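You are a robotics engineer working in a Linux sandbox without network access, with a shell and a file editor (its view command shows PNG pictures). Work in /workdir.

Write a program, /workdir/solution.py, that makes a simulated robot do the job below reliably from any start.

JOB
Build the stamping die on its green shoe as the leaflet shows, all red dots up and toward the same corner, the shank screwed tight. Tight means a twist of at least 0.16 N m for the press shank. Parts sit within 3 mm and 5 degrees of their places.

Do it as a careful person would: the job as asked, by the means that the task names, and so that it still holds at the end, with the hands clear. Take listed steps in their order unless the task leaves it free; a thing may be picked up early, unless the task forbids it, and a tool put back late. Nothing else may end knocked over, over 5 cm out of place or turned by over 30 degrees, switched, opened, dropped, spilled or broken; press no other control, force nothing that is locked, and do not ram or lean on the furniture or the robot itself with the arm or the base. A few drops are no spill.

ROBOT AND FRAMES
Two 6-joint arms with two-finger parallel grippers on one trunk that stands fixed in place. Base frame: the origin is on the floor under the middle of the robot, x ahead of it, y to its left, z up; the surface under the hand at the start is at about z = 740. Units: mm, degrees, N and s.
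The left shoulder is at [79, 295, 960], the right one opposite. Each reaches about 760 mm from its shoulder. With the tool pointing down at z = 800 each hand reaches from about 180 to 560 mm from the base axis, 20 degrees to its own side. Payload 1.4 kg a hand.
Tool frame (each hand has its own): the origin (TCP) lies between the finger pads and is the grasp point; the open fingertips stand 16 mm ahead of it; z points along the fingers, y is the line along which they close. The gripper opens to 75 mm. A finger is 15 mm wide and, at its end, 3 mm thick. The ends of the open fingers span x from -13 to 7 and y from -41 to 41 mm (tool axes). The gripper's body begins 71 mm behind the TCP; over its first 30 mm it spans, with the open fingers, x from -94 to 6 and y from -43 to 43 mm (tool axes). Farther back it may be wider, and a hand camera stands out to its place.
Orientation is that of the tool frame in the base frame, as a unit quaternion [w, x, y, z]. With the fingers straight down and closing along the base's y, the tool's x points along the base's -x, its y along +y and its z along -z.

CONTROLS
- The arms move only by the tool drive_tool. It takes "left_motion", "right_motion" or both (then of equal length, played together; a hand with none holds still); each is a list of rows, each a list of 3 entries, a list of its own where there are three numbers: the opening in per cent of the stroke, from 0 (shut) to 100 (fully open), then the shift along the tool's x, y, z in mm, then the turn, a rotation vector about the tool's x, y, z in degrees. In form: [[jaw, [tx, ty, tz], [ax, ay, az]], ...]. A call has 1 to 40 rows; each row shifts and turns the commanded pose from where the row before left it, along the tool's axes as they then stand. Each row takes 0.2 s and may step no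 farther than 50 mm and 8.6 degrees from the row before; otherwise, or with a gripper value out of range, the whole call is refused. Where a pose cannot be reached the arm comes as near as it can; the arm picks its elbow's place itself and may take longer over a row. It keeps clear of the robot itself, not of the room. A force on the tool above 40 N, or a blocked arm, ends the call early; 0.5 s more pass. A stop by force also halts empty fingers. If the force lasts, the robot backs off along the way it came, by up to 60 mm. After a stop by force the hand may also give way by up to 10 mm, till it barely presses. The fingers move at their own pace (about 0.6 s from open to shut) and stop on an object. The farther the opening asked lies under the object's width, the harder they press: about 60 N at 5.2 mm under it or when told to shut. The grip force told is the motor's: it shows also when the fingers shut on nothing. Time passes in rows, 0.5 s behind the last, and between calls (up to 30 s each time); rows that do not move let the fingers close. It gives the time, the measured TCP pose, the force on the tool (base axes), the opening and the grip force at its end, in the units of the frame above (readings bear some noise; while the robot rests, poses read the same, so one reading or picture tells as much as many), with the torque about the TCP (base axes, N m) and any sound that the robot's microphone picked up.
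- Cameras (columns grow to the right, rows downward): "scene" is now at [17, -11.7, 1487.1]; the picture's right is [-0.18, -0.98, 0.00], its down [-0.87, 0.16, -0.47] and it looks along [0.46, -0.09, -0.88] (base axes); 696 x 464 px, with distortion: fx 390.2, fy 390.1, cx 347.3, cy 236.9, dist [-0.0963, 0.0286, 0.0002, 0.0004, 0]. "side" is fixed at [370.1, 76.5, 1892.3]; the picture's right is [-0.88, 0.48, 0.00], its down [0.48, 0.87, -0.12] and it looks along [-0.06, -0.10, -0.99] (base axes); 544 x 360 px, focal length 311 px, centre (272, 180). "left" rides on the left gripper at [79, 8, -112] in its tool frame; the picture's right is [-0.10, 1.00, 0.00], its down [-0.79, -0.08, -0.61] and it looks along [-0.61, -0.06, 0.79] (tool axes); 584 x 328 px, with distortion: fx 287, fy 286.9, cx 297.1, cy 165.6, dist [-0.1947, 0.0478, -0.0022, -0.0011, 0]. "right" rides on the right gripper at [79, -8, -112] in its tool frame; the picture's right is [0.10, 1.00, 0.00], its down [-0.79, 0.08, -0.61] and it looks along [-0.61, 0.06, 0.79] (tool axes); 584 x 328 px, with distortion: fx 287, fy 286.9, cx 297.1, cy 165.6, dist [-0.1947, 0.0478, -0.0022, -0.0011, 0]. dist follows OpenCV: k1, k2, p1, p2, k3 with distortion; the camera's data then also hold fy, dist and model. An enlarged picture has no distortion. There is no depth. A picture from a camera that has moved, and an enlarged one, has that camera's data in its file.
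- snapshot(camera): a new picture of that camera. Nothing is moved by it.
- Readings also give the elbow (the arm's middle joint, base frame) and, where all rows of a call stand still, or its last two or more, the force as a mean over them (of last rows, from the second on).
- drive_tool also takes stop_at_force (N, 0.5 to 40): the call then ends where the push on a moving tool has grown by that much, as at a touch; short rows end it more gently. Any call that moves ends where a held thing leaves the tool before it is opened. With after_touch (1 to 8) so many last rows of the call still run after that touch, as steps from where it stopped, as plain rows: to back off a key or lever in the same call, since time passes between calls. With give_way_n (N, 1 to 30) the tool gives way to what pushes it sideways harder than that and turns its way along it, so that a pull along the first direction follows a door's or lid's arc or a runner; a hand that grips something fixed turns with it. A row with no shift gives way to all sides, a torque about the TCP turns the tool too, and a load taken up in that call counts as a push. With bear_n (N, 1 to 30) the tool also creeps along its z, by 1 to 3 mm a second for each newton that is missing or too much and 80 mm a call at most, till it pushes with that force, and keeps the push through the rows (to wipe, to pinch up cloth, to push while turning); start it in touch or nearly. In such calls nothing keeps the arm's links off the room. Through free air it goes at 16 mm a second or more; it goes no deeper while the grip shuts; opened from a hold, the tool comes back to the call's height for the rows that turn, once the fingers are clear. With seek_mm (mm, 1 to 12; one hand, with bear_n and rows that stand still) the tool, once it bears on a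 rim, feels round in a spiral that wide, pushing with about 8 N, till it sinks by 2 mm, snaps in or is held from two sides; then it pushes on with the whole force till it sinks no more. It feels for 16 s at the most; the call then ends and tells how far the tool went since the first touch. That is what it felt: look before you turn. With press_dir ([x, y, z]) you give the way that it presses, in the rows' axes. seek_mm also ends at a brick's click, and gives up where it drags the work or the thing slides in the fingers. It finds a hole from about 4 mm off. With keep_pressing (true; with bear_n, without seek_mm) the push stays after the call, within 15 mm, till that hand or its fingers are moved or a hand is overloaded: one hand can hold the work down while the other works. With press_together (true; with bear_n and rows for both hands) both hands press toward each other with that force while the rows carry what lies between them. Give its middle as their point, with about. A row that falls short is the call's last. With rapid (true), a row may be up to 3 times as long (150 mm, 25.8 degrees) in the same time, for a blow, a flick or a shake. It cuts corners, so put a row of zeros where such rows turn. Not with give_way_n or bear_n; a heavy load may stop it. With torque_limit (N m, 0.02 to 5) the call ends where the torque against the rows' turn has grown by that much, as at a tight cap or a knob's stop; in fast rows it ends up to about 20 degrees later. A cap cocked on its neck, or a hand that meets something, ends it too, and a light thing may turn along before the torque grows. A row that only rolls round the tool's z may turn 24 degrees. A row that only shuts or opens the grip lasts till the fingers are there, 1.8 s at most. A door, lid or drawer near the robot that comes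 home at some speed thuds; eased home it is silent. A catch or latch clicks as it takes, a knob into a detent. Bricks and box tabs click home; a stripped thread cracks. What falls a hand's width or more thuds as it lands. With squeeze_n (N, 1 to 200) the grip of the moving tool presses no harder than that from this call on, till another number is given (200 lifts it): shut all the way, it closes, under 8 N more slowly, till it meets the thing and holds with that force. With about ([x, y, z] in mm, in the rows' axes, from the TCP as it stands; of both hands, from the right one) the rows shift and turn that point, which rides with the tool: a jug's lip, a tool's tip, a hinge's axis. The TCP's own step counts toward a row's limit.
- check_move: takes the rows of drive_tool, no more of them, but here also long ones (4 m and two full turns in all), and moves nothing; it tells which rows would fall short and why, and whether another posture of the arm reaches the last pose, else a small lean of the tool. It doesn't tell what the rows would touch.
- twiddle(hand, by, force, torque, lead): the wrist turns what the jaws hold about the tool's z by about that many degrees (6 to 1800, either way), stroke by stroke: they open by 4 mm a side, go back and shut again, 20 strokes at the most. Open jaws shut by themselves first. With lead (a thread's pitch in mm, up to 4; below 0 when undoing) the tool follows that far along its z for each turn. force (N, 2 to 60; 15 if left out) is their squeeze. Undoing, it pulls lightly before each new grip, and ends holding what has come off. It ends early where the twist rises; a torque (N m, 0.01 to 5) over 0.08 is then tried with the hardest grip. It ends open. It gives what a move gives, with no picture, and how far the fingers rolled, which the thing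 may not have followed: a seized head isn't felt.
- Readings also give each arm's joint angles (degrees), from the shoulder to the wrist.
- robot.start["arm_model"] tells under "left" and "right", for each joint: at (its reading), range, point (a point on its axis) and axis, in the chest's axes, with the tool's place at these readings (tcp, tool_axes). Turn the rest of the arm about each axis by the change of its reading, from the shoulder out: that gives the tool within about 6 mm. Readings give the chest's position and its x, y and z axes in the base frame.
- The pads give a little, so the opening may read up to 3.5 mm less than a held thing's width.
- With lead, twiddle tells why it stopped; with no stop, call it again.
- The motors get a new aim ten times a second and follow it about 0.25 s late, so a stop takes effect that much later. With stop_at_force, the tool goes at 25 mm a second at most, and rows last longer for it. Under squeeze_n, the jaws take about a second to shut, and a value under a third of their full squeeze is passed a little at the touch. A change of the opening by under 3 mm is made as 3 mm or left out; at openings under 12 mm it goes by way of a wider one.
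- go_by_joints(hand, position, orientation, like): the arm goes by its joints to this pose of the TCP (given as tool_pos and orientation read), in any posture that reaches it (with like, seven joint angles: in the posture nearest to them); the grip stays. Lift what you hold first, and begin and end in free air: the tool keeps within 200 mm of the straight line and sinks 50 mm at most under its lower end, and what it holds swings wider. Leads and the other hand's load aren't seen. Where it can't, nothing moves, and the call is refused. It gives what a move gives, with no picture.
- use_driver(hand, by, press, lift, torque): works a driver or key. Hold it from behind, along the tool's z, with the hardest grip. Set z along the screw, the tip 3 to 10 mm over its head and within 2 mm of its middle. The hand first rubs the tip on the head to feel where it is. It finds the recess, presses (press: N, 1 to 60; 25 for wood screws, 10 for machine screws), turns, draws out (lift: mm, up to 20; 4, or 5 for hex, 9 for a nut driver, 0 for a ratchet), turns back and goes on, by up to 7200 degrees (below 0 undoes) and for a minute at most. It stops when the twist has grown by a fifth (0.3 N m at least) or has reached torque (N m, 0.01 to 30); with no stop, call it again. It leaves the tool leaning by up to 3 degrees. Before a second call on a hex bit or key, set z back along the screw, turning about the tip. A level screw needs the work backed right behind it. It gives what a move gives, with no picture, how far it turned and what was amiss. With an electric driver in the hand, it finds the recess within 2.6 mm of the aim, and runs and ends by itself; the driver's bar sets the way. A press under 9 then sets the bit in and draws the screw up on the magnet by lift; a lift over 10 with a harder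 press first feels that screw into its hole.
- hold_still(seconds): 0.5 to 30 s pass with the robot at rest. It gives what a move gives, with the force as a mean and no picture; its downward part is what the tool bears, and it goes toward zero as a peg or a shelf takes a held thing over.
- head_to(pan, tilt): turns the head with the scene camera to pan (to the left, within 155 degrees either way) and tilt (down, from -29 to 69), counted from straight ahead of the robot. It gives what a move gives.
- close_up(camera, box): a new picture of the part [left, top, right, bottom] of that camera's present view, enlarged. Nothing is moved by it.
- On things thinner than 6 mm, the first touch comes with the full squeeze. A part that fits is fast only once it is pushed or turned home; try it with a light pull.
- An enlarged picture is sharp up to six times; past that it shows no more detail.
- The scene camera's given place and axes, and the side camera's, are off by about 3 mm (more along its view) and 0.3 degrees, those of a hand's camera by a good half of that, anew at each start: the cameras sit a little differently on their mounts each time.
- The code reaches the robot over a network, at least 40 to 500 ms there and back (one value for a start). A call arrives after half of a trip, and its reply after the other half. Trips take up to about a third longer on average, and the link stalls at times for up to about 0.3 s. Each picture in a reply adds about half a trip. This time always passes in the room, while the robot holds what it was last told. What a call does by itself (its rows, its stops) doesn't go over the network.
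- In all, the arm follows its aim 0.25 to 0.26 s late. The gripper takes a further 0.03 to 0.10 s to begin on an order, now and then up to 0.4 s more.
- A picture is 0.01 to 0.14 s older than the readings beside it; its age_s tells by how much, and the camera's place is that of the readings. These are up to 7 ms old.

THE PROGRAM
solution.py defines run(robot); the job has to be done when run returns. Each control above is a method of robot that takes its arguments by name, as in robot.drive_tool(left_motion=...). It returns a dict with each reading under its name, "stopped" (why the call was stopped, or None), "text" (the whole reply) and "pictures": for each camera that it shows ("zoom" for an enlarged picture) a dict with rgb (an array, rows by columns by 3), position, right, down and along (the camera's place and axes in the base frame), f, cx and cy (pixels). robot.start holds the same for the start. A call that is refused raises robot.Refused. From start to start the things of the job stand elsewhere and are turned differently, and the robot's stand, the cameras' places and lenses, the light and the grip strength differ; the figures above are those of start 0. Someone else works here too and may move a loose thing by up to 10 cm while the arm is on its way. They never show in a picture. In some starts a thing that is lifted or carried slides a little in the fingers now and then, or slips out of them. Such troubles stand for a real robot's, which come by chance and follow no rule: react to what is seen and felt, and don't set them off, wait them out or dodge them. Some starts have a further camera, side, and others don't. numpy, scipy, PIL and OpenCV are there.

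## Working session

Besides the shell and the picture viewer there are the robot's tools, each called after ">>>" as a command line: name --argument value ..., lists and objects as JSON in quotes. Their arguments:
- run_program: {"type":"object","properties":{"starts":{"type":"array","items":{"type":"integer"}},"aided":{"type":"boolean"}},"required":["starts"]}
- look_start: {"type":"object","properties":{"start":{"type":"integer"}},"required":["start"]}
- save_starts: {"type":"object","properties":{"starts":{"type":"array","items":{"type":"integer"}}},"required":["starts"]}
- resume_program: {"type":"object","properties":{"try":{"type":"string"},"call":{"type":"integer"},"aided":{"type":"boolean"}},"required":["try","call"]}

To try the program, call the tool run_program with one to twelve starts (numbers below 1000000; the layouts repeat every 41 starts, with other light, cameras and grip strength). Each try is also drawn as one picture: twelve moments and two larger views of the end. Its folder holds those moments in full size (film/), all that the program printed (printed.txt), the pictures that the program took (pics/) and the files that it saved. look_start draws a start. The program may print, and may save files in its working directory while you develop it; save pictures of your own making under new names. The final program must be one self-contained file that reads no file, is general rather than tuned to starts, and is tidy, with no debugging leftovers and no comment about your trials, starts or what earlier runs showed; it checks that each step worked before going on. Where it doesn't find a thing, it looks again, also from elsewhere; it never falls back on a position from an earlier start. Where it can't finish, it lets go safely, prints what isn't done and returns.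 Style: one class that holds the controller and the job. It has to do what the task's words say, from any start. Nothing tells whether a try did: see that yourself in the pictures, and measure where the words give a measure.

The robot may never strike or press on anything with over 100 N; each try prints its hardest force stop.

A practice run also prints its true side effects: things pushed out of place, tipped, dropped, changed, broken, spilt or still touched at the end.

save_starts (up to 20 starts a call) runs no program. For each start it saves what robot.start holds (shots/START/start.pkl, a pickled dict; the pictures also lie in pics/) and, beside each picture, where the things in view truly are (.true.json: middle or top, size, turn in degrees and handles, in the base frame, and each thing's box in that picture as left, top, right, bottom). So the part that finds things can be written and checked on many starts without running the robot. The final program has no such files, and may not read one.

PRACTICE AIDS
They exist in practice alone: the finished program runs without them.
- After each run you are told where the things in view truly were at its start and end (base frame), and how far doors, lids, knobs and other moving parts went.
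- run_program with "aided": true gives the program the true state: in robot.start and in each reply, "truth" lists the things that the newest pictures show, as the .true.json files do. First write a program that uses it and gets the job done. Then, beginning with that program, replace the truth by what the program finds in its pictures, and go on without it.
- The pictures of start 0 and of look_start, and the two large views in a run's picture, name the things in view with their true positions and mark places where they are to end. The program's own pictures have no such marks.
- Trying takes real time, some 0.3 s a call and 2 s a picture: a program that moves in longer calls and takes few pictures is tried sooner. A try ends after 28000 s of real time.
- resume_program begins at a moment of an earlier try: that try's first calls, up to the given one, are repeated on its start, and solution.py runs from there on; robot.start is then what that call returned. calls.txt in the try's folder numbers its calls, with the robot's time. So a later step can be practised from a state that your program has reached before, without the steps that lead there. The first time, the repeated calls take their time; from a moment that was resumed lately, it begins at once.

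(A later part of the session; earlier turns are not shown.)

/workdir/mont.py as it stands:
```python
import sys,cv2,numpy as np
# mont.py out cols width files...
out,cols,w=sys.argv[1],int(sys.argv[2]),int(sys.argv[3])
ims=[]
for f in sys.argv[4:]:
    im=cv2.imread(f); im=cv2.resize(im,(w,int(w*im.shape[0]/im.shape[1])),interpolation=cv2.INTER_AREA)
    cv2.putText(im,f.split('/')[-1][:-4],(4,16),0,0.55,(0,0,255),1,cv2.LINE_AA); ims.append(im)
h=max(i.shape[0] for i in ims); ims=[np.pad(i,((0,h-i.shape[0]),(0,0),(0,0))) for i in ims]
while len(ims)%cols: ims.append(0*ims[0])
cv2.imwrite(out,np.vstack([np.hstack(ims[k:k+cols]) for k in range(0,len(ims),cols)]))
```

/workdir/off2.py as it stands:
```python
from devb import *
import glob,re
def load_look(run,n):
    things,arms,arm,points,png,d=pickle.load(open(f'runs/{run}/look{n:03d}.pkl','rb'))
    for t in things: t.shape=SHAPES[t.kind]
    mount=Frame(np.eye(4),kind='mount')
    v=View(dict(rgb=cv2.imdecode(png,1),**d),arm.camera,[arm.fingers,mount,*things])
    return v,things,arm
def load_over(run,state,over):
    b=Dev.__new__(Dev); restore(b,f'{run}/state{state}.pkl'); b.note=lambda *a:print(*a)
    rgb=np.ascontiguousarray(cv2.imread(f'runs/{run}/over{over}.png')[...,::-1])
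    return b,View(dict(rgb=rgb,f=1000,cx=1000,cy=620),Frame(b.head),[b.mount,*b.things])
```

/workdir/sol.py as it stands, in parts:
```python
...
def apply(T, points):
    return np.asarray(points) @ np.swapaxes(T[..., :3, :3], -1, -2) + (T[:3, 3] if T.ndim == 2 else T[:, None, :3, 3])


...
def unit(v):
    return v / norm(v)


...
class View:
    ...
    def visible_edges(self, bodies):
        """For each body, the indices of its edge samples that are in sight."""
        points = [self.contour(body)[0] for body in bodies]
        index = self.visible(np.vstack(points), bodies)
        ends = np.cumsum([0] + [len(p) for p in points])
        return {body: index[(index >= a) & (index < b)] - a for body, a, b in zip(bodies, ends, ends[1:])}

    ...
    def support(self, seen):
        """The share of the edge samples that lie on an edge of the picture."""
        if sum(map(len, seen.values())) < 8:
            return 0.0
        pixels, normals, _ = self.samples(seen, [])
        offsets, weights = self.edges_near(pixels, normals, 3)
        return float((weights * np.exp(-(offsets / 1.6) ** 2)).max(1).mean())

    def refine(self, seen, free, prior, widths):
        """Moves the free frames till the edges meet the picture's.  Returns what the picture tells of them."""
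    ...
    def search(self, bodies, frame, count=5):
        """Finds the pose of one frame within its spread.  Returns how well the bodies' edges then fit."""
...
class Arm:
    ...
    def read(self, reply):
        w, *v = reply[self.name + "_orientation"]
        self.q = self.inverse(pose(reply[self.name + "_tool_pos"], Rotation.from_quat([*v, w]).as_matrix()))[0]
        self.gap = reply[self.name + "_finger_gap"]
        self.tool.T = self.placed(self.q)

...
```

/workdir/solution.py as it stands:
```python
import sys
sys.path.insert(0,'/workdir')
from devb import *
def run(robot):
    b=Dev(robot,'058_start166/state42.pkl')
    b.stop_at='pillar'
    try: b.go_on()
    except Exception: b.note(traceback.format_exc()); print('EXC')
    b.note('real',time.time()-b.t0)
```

```bash
cd /workdir; R=runs/063_start166; sed -n 1,62p $R/log.txt | cut -c1-150; ls $R/look0*.jpg | head -30 | tr '\n' ' '
```

```text
  65.8 MARK guide 43
  65.8 plan guide 0.64 None None
  72.9    . r 30 miss [-0.24 -0.55 2.72 | -0.28 -0.23 -0.12] F [-1.0, -0.2, 0.8] Tz 0.06 gap 74.50 0.00 
  72.9   look 16 guide [0.73 0.73 0.89] f 748 rel [-0.61 2.81 0.86 | -0.36 0.32 -0.22] 
  74.8    . r 4 miss [-0.43 -0.57 0.34 | 0.11 -0.24 -0.43] F [1.7, 0.6, -0.5] Tz 0.02 gap 74.50 0.10 
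  74.8   look 17 guide [0.74 0.74 0.76] f 819 rel [-0.70 1.83 1.30 | -0.76 0.14 -0.15] 
  75.9    . r 1 miss [0.83 0.22 -0.88 | -0.13 0.17 0.04] F [-2.3, -0.1, 1.4] Tz 0.04 gap 74.50 0.00 
  75.9   look 18 guide [0.78 0.78 0.68] f 824 rel [0.32 0.15 1.22 | -0.35 -0.25 0.01] 
  77.9    . r 5 miss [-0.03 -0.47 1.25 | 0.08 -0.19 -0.05] F [0.0, -0.4, 0.0] Tz 0.03 gap 74.50 0.20 
  77.9   look 19 guide [0.75 0.75 0.73] f 780 rel [-0.23 -0.25 -0.45 | -0.11 0.02 0.03] 
  79.7    . r 1 miss [-0.33 0.03 1.03 | 0.29 -0.05 0.37] F [2.3, -0.4, 1.4] Tz 0.03 gap 67.10 60.10 
  81.8    . r 7 miss [0.01 -0.03 -2.84 | 0.00 0.00 -0.06] F [-0.4, 0.0, -1.1] Tz 0.01 gap 67.10 60.00 
  81.8   hold 20 guide 0.80 [0.67 -0.25 -0.10 | 0.09 0.35 0.03]
  85.8    . r 15 miss [0.20 -0.40 2.72 | -0.21 0.05 0.00] F [-0.1, -0.3, -0.1] Tz 0.02 gap 67.10 60.00 
  85.8   hold 21 guide 0.82 [-0.27 0.06 0.56 | -0.04 0.80 0.06]
  87.0    . r 1 miss [-0.52 -0.48 -0.43 | 0.11 0.13 -0.06] F [-0.6, -0.2, -1.0] Tz -0.01 gap 67.10 59.60 
  87.0   hold 22 guide 0.79 [0.88 0.20 -0.89 | -0.07 0.85 0.00]
  87.0   look 22 shoe [0.81 0.81 0.73] f 307 rel [-0.08 4.47 -0.49 | 1.50 0.38 0.08] 
  88.8    . r 4 miss [-0.46 0.40 0.39 | 0.29 0.28 0.00] F [-1.7, -0.4, -1.3] Tz 0.00 gap 67.10 60.40 
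  88.8   hold 23 guide 0.79 [-0.68 -0.24 0.45 | 0.06 -1.20 -0.03]
  88.8   look 23 shoe [0.81 0.81 0.68] f 812 rel [-0.26 -0.37 -0.22 | -0.12 0.05 -0.18] 
  88.8 error [-1.12 -0.57 11.75 | -1.02 0.45 -0.15]
  90.1    . r 1 miss [0.25 -0.41 -0.38 | -0.54 -0.21 -0.14] F [-0.7, -0.1, -1.4] Tz -0.01 gap 67.10 59.90 
  90.1   hold 24 guide 0.81 [-0.09 0.22 0.12 | -0.13 -0.05 -0.10]
  90.1   look 24 shoe [0.85 0.85 0.8 ] f 810 rel [0.06 1.04 -0.03 | 0.15 0.08 0.21] 
  90.1 error [0.62 0.38 11.47 | -0.44 -0.26 0.17]
  92.2    . r 5 miss [0.17 0.82 2.41 | 0.45 0.12 0.33] F [-1.8, -2.9, 16.5] Tz -0.09 gap 67.10 60.10 
  92.2   hold 25 guide 0.80 [-0.09 -0.16 0.18 | -0.01 0.12 0.02]
  92.2   look 25 shoe [0.8  0.8  0.88] f 795 rel [0.12 -0.92 0.60 | 0.03 -0.13 -0.30] 
  92.2 error [0.09 -0.01 6.84 | 0.59 -0.02 0.00]
  93.8    . r 3 miss [-1.71 -0.13 8.70 | 0.60 0.46 -0.01] F [-1.5, -0.4, 1.5] Tz -0.01 gap 67.10 60.40 stopped in row 3 (right hand): the force on the
  93.8   hold 26 guide 0.78 [0.68 -0.22 -1.30 | -0.08 6.75 0.12]
  93.8   look 26 shoe [0.81 0.81 0.88] f 790 rel [-0.20 -0.37 -0.70 | 0.10 0.11 0.03] 
  93.8 error [-2.30 0.47 6.30 | 7.44 0.17 -0.15]
  95.9    . r 5 miss [1.55 -1.15 -0.76 | -0.10 -0.49 0.21] F [-0.9, -0.2, -1.2] Tz 0.03 gap 67.10 60.40 
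  96.8    . r 1 miss [0.14 -0.15 -0.17 | -0.02 -0.41 0.20] F [0.6, -0.2, -0.3] Tz 0.02 gap 67.10 60.00 
  96.8   hold 27 guide 0.84 [0.36 0.02 -0.44 | 0.12 0.28 0.03]
  96.8   look 27 shoe [0.8  0.8  0.32] f 801 rel [0.18 0.39 0.29 | 0.04 -0.05 0.06] 
  96.8 error [0.54 0.65 12.51 | 0.31 -0.36 0.22]
  99.0    . r 6 miss [-0.18 0.83 3.15 | -0.08 0.52 -0.18] F [-3.3, -2.0, 17.4] Tz -0.04 gap 67.10 60.10 
  99.0   hold 28 guide 0.80 [-0.05 0.21 0.04 | -0.11 -0.07 -0.11]
  99.0   look 28 shoe [0.63 0.63 0.26] f 784 rel [0.34 -0.00 0.56 | 0.02 -0.20 -0.00] 
  99.0 error [0.25 0.72 7.68 | -0.14 0.24 -0.06]
 106.5    . r 32 miss [0.51 1.43 2.99 | 0.15 0.25 -0.57] F [0.8, -1.0, 10.4] Tz -0.02 gap 67.10 59.70 
 107.4    . r 1 miss [0.93 1.56 3.21 | 0.18 0.05 -0.37] F [-1.6, -0.9, 16.1] Tz -0.03 gap 67.10 59.80 
 107.4   hold 29 guide 0.81 [-0.09 -0.04 0.10 | -0.05 0.00 0.02]
 107.4   look 29 shoe [0.74 0.74 0.25] f 790 rel [-0.03 0.98 0.26 | 0.11 -0.04 0.16] 
 107.4 error [0.91 2.55 7.37 | 0.30 -0.05 -0.22]
 109.5    . r 5 miss [0.67 1.76 0.37 | 0.13 -0.21 -0.21] F [0.5, 0.2, -1.6] Tz 0.01 gap 67.10 59.60 
 110.3    . r 1 miss [0.01 -0.65 0.41 | -0.10 0.35 -0.26] F [-0.8, 0.5, -1.6] Tz -0.03 gap 67.10 60.30 
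 110.3   hold 30 guide 0.84 [0.13 -0.25 -0.10 | 0.19 0.21 0.10]
 110.3   look 30 shoe [0.8  0.8  0.33] f 796 rel [-0.30 0.19 -0.71 | -0.10 0.14 0.12] 
 110.3 error [-0.69 -0.35 11.79 | 0.02 0.65 -0.27]
 112.6    . r 5 miss [-0.56 -0.26 1.82 | -0.16 0.36 0.16] F [-1.2, -0.6, 12.7] Tz -0.11 gap 67.10 59.90 
 112.6   hold 31 guide 0.80 [-0.33 0.16 0.29 | -0.15 -0.37 -0.12]
 112.6   look 31 shoe [0.73 0.73 0.35] f 777 rel [0.07 -0.50 0.40 | 0.08 -0.08 -0.17] 
 112.6 error [-0.46 -1.17 5.97 | -0.46 0.16 0.13]
 114.2    . r 3 miss [-0.41 -0.72 9.17 | -0.30 0.16 0.13] F [0.4, 0.0, 2.3] Tz -0.02 gap 67.10 60.20 stopped in row 3 (right hand): the force on the t
 114.2   hold 32 guide 0.73 [-0.12 0.01 0.07 | -0.02 -0.17 0.04]
 114.2   look 32 shoe [0.74 0.74 0.41] f 774 rel [0.05 -0.23 -0.14 | -0.02 -0.02 0.06] 
 114.2 error [-0.41 -1.18 5.98 | -0.50 0.13 0.16]
 115.6    . r 2 miss [-0.25 -0.92 1.51 | -0.01 0.27 0.07] F [-4.3, -0.4, 15.4] Tz -0.02 gap 67.10 59.80 
runs/063_start166/look016.jpg runs/063_start166/look017.jpg runs/063_start166/look018.jpg runs/063_start166/look019.jpg runs/063_start166/look020.jpg runs/063_start166/look021.jpg runs/063_start166/look022.jpg runs/063_start166/look023.jpg runs/063_start166/look024.jpg runs/063_start166/look025.jpg runs/063_start166/look026.jpg runs/063_start166/look027.jpg runs/063_start166/look028.jpg runs/063_start166/look029.jpg runs/063_start166/look030.jpg runs/063_start166/look031.jpg runs/063_start166/look032.jpg runs/063_start166/look033.jpg runs/063_start166/look034.jpg runs/063_start166/look035.jpg runs/063_start166/look036.jpg runs/063_start166/look037.jpg runs/063_start166/look038.jpg runs/063_start166/look039.jpg runs/063_start166/look040.jpg runs/063_start166/look041.jpg runs/063_start166/look042.jpg runs/063_start166/look043.jpg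 runs/063_start166/look044.jpg runs/063_start166/look045.jpg 
```

```bash
cd /workdir; R=runs/063_start166; python3 mont.py v/m166b.png 2 800 $R/look019.jpg $R/look024.jpg $R/look026.jpg $R/look032.jpg $R/look035.jpg $R/look036.jpg
```

```text
(no output)
```

View /workdir/v/m166b.png

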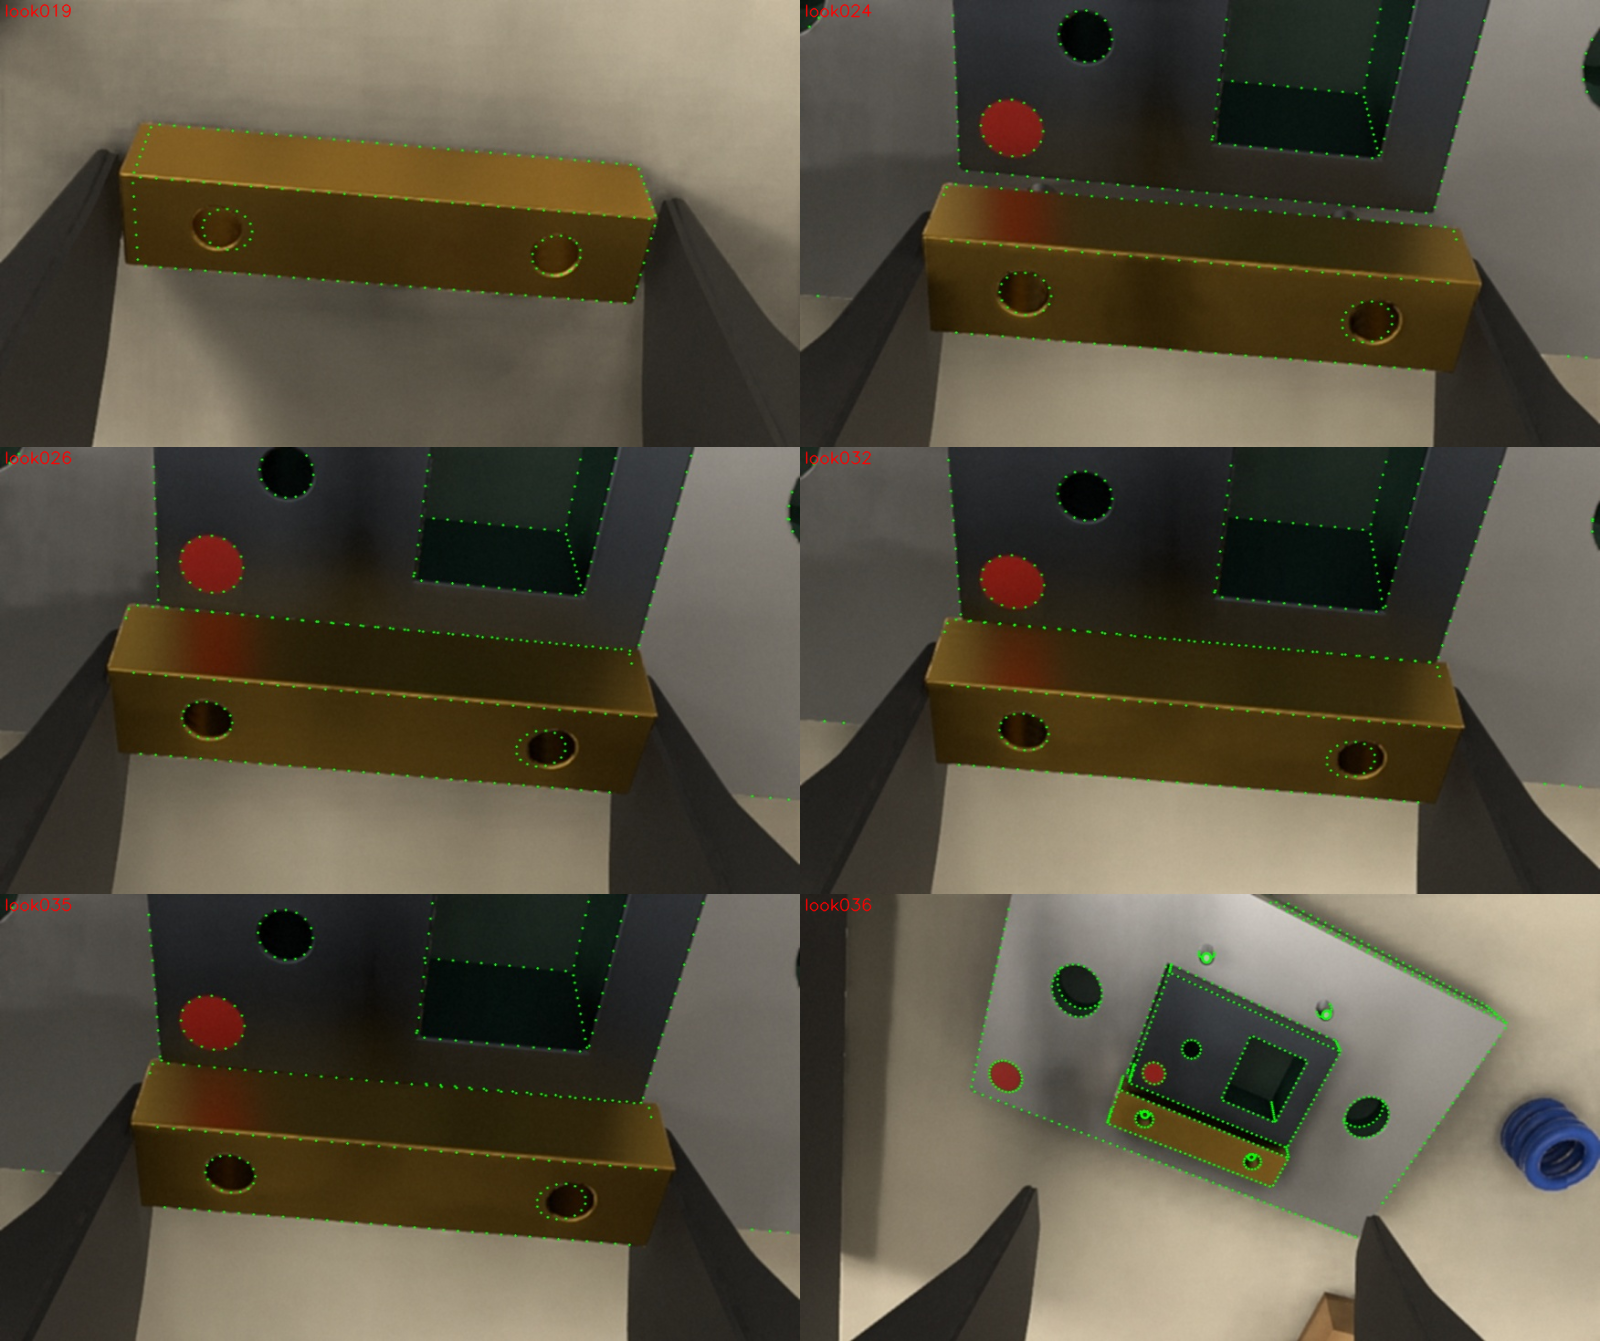

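```bash
cd /workdir; cat t_f.py | head -40; cat > t_h.py <<'E'
from off2 import *
import sys
class B(DieBuilder):
    def __init__(s): pass
    def note(s,*a): pass
b=B()
kind=sys.argv[1]
for f in sorted(glob.glob('runs/05[0-8]_start*/log.txt')):
    T=open(f).read(); run=f.split('/')[1]
    if 'MARK recover 3' not in T[:40]: continue
    for seg in T.split('MARK ')[1:]:
        if not seg.startswith(kind) or ' error ' not in seg: continue
        errs=re.findall(r' error \[(.*?)\|',seg)
        holds=re.findall(r'hold (\d+) ',seg)
        if len(errs)<2 or not holds: continue
        seated=np.array(errs[-2].split(),float)
        out=[]
        for n in holds[:2]:
            v,things,arm=load_look(run,int(n)); part=arm.held
            v.refine(v.visible_edges([part]),[part],[part.seat],(4,3,3)); T0=part.T; s0=v.support(v.visible_edges([part]))
            part.T,part.cov=part.seat,SLIPPED
            s1=v.search([part],part)
            ray=unit(apply(T0,part.shape.middle)-v.camera.T[:3,3])
            d=apply(part.T,part.shape.middle)-apply(T0,part.shape.middle)
            out+=[s0,s1-s0,d@ray]
        print(run,'STALL' if 'SETBACK' in seg else '     ',seated[2],np.array(out),flush=True)
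E
OMP_NUM_THREADS=1 python3 t_h.py guide > o1.txt; sort -k2 -n -t$'\t' o1.txt | awk '{print}' | head -0; python3 - <<'E'
import re,numpy as np
rows=[]
for l in open('/workdir/o1.txt'):
    m=re.match(r'(\S+) (.....) (\S+) \[(.*)\]',l); rows.append((float(m.group(3)),m.group(1),m.group(2),m.group(4)))
rows.sort()
for r in rows[:16]+rows[len(rows)//2-4:len(rows)//2+4]+rows[-10:]: print(*r)
a=np.array([[r[0],*map(float,r[3].split())] for r in rows if len(r[3].split())==6 and r[2]!='STALL'])
print(len(a),np.percentile(a[:,0],[5,25,50,75,95]),np.corrcoef(a[:,0],a[:,3])[0,1],np.corrcoef(a[:,0],a[:,6])[0,1])
E
```

```text
from off2 import *
from multiprocessing import Pool
import sys
def one(f):
    out=[]; run=f.split('/')[1]
    b=DieBuilder.__new__(DieBuilder); b.note=lambda *a:setattr(b,'fit',a[1])
    for l in open(f):
        m=re.search(r' hold (\d+) ([a-z ]+) ([\d.]+) \[(.*)\]',l)
        if m and (m.group(2)=='pillar' or float(m.group(3))<0.72):
            e=np.array([float(x) for x in m.group(4).replace('|','').split()])
            v,things,arm=load_look(run,int(m.group(1))); part=arm.held; T0=part.T
            if part.place: part.place.__dict__.setdefault('nudge',np.zeros(3)); part.place.shape=SHAPES[part.kind]
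            ok=b.measure_hold(v,part); d=offset(T0,part.T); d[3:]/=DEG
            out.append((run,m.group(1),part.kind,float(m.group(3)),b.fit,ok,e,d))
    return out
with Pool(2) as p: res=sum(p.map(one,sorted(f for g in sys.argv[1:] for f in glob.glob(f'runs/{g}_*/log.txt'))),[])
for r in res:
    if norm((r[6]-r[7])[:3])>2.5 or not r[5]: print(*r[:4],round(r[4],2),r[5],r[6][:3],r[7][:3])
P=[r for r in res if r[2]=='pillar']; print(len(res),len(P),np.percentile([r[3] for r in P],[2,10,50]),np.percentile([r[4] for r in P],[2,10,50]))
print(np.median([np.abs(r[6]) for r in P],0),np.median([np.abs(r[7]) for r in P],0))
-2.36 058_start153        0.73  0.11 -4.43  0.73  0.13 -4.35
-1.54 050_start67       0.75 0.1  0.89 0.86 0.01 0.2 
-1.37 058_start166        0.85 -0.06 -2.06  0.8   0.06 -3.03
-1.34 055_start148       0.8  0.01 0.64 0.85 0.   0.22
-1.31 051_start60        0.84 -0.    0.21  0.89  0.   -0.51
-1.22 050_start67        0.87 -0.03 -1.88  0.82  0.05 -1.6 
-0.99 058_start166        0.85  0.   -0.02  0.86  0.01 -0.12
-0.97 051_start128        0.92 -0.   -0.08  0.88  0.    0.22
-0.92 053_start129        0.77  0.02 -0.68  0.85  0.01 -0.2 
-0.88 051_start60       0.64 0.1  3.74 0.86 0.   0.32
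-0.88 053_start131        0.89  0.01 -0.01  0.81  0.05  0.5 
-0.83 053_start112        0.7   0.11  0.05  0.8   0.   -0.43
-0.8 058_start165        0.79  0.05 -2.3   0.73  0.12 -2.31
-0.79 053_start138        0.81  0.   -2.53  0.84  0.04 -1.12
-0.79 058_start165        0.84  0.   -0.49  0.8   0.02 -0.34
-0.77 055_start141       0.88 0.01 0.41 0.88 0.02 0.73
-0.2 050_start83        0.88  0.   -0.08  0.86 -0.   -0.14
-0.19 055_start151       0.88 0.01 0.13 0.9  0.   0.03
-0.18 053_start110        0.88  0.    0.21  0.86 -0.    0.04
-0.18 058_start169        0.86  0.01 -0.05  0.91  0.    0.06
-0.17 051_start96       0.88 0.01 0.29 0.9  0.   0.12
-0.17 053_start140       0.78 0.01 0.37 0.86 0.01 0.05
-0.16 053_start110       0.86 0.   0.05 0.84 0.05 0.05
-0.16 053_start132        0.9  -0.02  1.42  0.9   0.    0.11
0.41 053_start112        0.74  0.09  2.91  0.71  0.13 -1.61
0.42 058_start108       0.83 0.01 0.5  0.88 0.   0.15
0.46 058_start139       0.88 0.01 0.29 0.91 0.   0.13
0.48 051_start126       0.88 0.01 0.51 0.9  0.   0.03
0.61 055_start151       0.85 0.03 0.09 0.9  0.01 0.11
0.62 053_start109       0.83 0.01 0.5  0.9  0.   0.16
0.68 050_start47        0.8   0.   -0.18  0.85  0.02 -0.14
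0.81 051_start98        0.81  0.02  1.04  0.88  0.   -0.02
5.8 058_start166 STALL  0.85  0.   -0.3   0.84 -0.   -2.42
6.49 058_start153 STALL 0.84 0.   0.32 0.83 0.02 0.05
116 [-1.0475 -0.505  -0.18    0.0525  0.43  ] 0.41087753702210417 0.3947971811202082
```

```bash
cd /workdir && ls && wc -l src/*.py && cat res.sh
```

```text
__pycache__
build.py
c1.py
c2.py
c3.py
c4.py
cal.pkl
dev.py
devb.py
edit.py
final.py
hj.py
hp.py
kin.py
ko.py
ko2.py
lg.py
m1.py
m2.py
m3.py
meas.py
mo.py
mont.py
o1.txt
o2.txt
off.py
off2.py
pics
pl.py
probe2.pkl
q1.py
q10.py
q11.py
q12.py
q13.py
q14.py
q15.py
q2.py
q3.py
q4.py
q5.py
q6.py
q7.py
q8.py
q9.py
res.sh
runs
sc.py
se.py
shots
sim.py
sim0.txt
sim1.txt
sol.py
sol_old.py
solution.py
src
src_v1
src_v2
src_v3
src_v4
src_v5
src_v6
src_v7
src_v8
src_v9
start0
sv.py
t1.py
t2.py
t_106.py
t_140.py
t_150.py
t_166.py
t_70.py
t_a.py
t_ask.py
t_ask2.py
t_ask3.py
t_ask4.py
t_ask5.py
t_ask6.py
t_b.py
t_c.py
t_cal.py
t_d.py
t_e.py
t_f.py
t_g.py
t_h.py
t_reg.py
t_slips.py
t_stall.py
tmp_a.py
tools_list.py
v
vis.py
wrap_build.py
wrap_dev.py
    77 src/a_geometry.py
   282 src/b_shapes.py
   441 src/c_sight.py
   121 src/d_arm.py
   115 src/e_hand.py
  1157 src/f_builder.py
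  2193 total
#!/bin/bash
# res.sh RUN CALL : solution.py that resumes from a state ; no args: fresh dev wrapper
if [ -n "$1" ]; then A="b=Dev(robot,'$1/state$2.pkl')"; G=go_on; else A="b=Dev(robot)"; G=build; fi
cat > /workdir/solution.py <<EE
import sys
sys.path.insert(0,'/workdir')
from devb import *
def run(robot):
    $A
    b.stop_at='$3'
    try: b.$G()
    except Exception: b.note(traceback.format_exc()); print('EXC')
    b.note('real',time.time()-b.t0)
EE
```

```bash
cd /workdir && cat src/e_hand.py
```

```text
# ----------------------------------------------------------------------------------- hand

# A finger's cross-sections: z, least x, greatest x, thickness.
FINGER = np.array([(16, -5, 7, 3), (-12, -30, 7.4, 7), (-32, -56, 7.4, 15), (-46, -92, 7.4, 21), (-62, -94, 7.4, 24)])
# The ends of its edges that the camera sees, with y counted from its pad.
FINGER_EDGES = [((5, 0, 15.3), (-2.5, 0, 15.3)), ((-7.2, 0, 13), (-21.4, 0, -5)), ((-21.4, 0, -5), (-40.2, 0, -35)),
                ((7.4, 2.27, 12), (7.4, 5.84, -8)), ((7.4, 7.1, -14), (7.4, 21.7, -49))]
LENS = np.array([79.0, 0.0, -112.0])


def finger_sections(heights):
    return np.c_[heights, np.transpose([np.interp(-heights, -FINGER[:, 0], column) for column in FINGER.T[1:]])]


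def hand_shape(gap):
    """The gripper as its camera sees it."""
    shape = Shape().hull(list(itertools.product((-94, 8), (-65, 65), (-62, -100))))
    for side in (-1, 1):
        for pair in (FINGER[:2], FINGER[1:3], FINGER[2:]):
            shape.hull([(x, side * (gap / 2 + y), z + 0.5) for z, least, most, thick in pair
                        for x in (least - 1, most + 0.5) for y in (-0.7, thick + 1)])
        for ends in FINGER_EDGES:
            shape.line(*[(x, side * (gap / 2 + y), z) for x, y, z in ends])
    return shape


@functools.lru_cache(None)
def hand_balls(*gaps):
    """Balls (x, y, z, radius) that cover the gripper, its camera and the wrist at these openings."""
    balls = []
    for z, least, most, thick in finger_sections(np.array([16, 13, 9, 4, -2, -9, -18, -28, -38, -48, -60.0])):
        xs = np.linspace(least, most, max(3, int((most - least) / 16) + 2))
        for y in (min(gaps) / 2, max(gaps) / 2 + thick):
            balls += [(x, side * y, z, min(2, (16 - z) / 16)) for x in xs for side in (-1, 1)]
    balls += [(x, y, -67, 4.5) for x in np.linspace(-90, 2, 8) for y in np.linspace(-38, 38, 7)]
    balls += [(x, y, z, 12) for x in np.linspace(-83, -5, 4) for y in (-31, 0, 31) for z in (-84, -112)]
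    balls += [(86, 0, -121, 20), (55, 0, -122, 14), (28, 0, -118, 14)]
    balls += [(-44, 0, z, 38) for z in (-140, -166, -195)]
    return np.array(balls)


# Per kind: the ways to close on it (axis, width, heights of the grip), and the turns that leave it the same.
HALF_TURN = [np.eye(4), turn(Z, np.pi)]
ANY_TURN = [turn(Z, k * 15 * DEG) for k in range(24)]
HOLDS = {
    "insert": ([(Y, 40, (12, 15, 17)), (X, 64, (12, 15, 17))], [np.eye(4)]),
    "guide": ([(X, 68, (7, 9)), (Y, 14, (7, 9))], HALF_TURN),
    "pillar": ([(Y, 16, (75, 92))], ANY_TURN),
    "stripper": ([(Y, 56, (4.5, 6, 7.5))], [np.eye(4)]),
    "spring": ([(Y, 28, (16, 21))], ANY_TURN),
    "punch plate": ([(Y, 56, (5, 7, 9))], [np.eye(4)]),
    "round punch": ([(Y, 13, (55, 56.5))], ANY_TURN),
    "square punch": ([(Y, 30, (55, 56.5)), (X, 27, (55, 56.5))], HALF_TURN),
    "top plate": ([(Y, 56, (8, 11))], HALF_TURN),
    "shank": ([(Y, 25, (33, 38))], ANY_TURN),
    "rest": ([(Y, 40, (6, 7.5))], ANY_TURN),
}


def nearest_like(kind, T, other):
    """Of the poses in which a part looks as it does at T, the one that is turned least from `other`."""
    return min(T @ np.array(HOLDS[kind][1]), key=lambda like: norm(offset(like, other)[3:]))


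def opening(width, margin):
    return min(75.0, width + 2 * margin)


@functools.lru_cache(None)
def grips(kind):
    """The grips on a part: poses of the tool in the part's frame, widths, costs for a poor hold or a poor view,
    and whether the part's foot is out of the camera's sight."""
    shape, found = SHAPES[kind], []
    pad = np.array(list(itertools.product(np.arange(-6, 7, 1.5), (0,), np.arange(-12, 16, 1.5))))
    ways, symmetries = HOLDS[kind]
    signs = (1,) if len(symmetries) > 1 else (1, -1)
    for (axis, width, heights), sign in itertools.product(ways, signs):
        balls = hand_balls(opening(width, 6))
        for height, angle, depth in itertools.product(heights, np.arange(-135, 136, 7.5), (2, 8, 13)):
            along = rot(axis * angle * DEG) @ -Z
            G = pose(height * Z - depth * along, np.c_[np.cross(sign * axis, along), sign * axis, along])
            touching = np.mean(shape.distance(apply(G, pad + Y * (width / 2 - 1.2))) < 0)
            room = shape.distance(apply(G, balls[:, :3])) - balls[:, 3]
            if touching > 0.1 and room.min() > 1.5:
                foot = apply(inv(G), np.zeros(3)) - LENS
                unseen = np.arctan2(-foot[0], foot[2]) < 12 * DEG
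                ray = shape.middle - apply(G, LENS)
                featureless = kind == "guide" and abs(ray[2]) < 0.25 * norm(ray)
                found.append((G, width, 0.15 / touching + 5 * featureless, unseen))
    return [np.array(column) for column in zip(*found)]


def rough_grips(part):
    """Poses of the tool for dragging a part over the table, with their openings and costs: the open fingers round it,
    askew and off the middle too, or the shut ones over a pillar hole if it is a plate."""
    T, shape = part.world(), part.shape
    top = part.extent()[1][2]
    level = np.flatnonzero(np.abs(T[2, :3]) < 0.5)
    short, long = level[np.argsort(shape.sizes[level])]
    tips = np.array([(x, side * y, 16) for side in (-1, 1) for y in (40.5, shape.sizes[short] / 2) for x in (-5, 7)])
    holes = apply(T, [(x, y, 0) for _, x, y, _, _ in PILLAR_HOLES])[:, :2] if shape.is_plate else ()
    heading, found = np.arctan2(T[1, long], T[0, long]), []
    for yaw, roll, tilt in itertools.product(range(0, 360, 10), (-10, 0, 10), range(-30, 61, 10)):
        R = rot(Z * (heading + yaw * DEG)) @ rot(X * roll * DEG) @ rot(Y * (180 - tilt) * DEG)
        if abs(tilt) <= 10:
            found += [(pose((*hole, top + 4) - R @ (1, 0, 16), R), 0, 1.5 + abs(tilt) / 20) for hole in holes]
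        drops = (tips @ R[2]).reshape(2, 2, 2).min(2)
        for height, along in itertools.product({TABLE + 2.5, max(TABLE + 2.5, top - 16)}, range(-50, 51, 25)):
            z = height - drops.min()
            if z + drops[:, 1].max() < top - 3 and abs(along) < max(shape.sizes[long] / 2 - 20, 1):
                middle = part.middle() + along * T[:3, long] - 10 * R[:, 2]
                cost = abs(roll) / 15 + abs(along) / 80 + abs(np.sin(2 * yaw * DEG))
                found.append((pose((*middle[:2], z), R), 75, cost))
    return [np.array(column) for column in zip(*found)]
```

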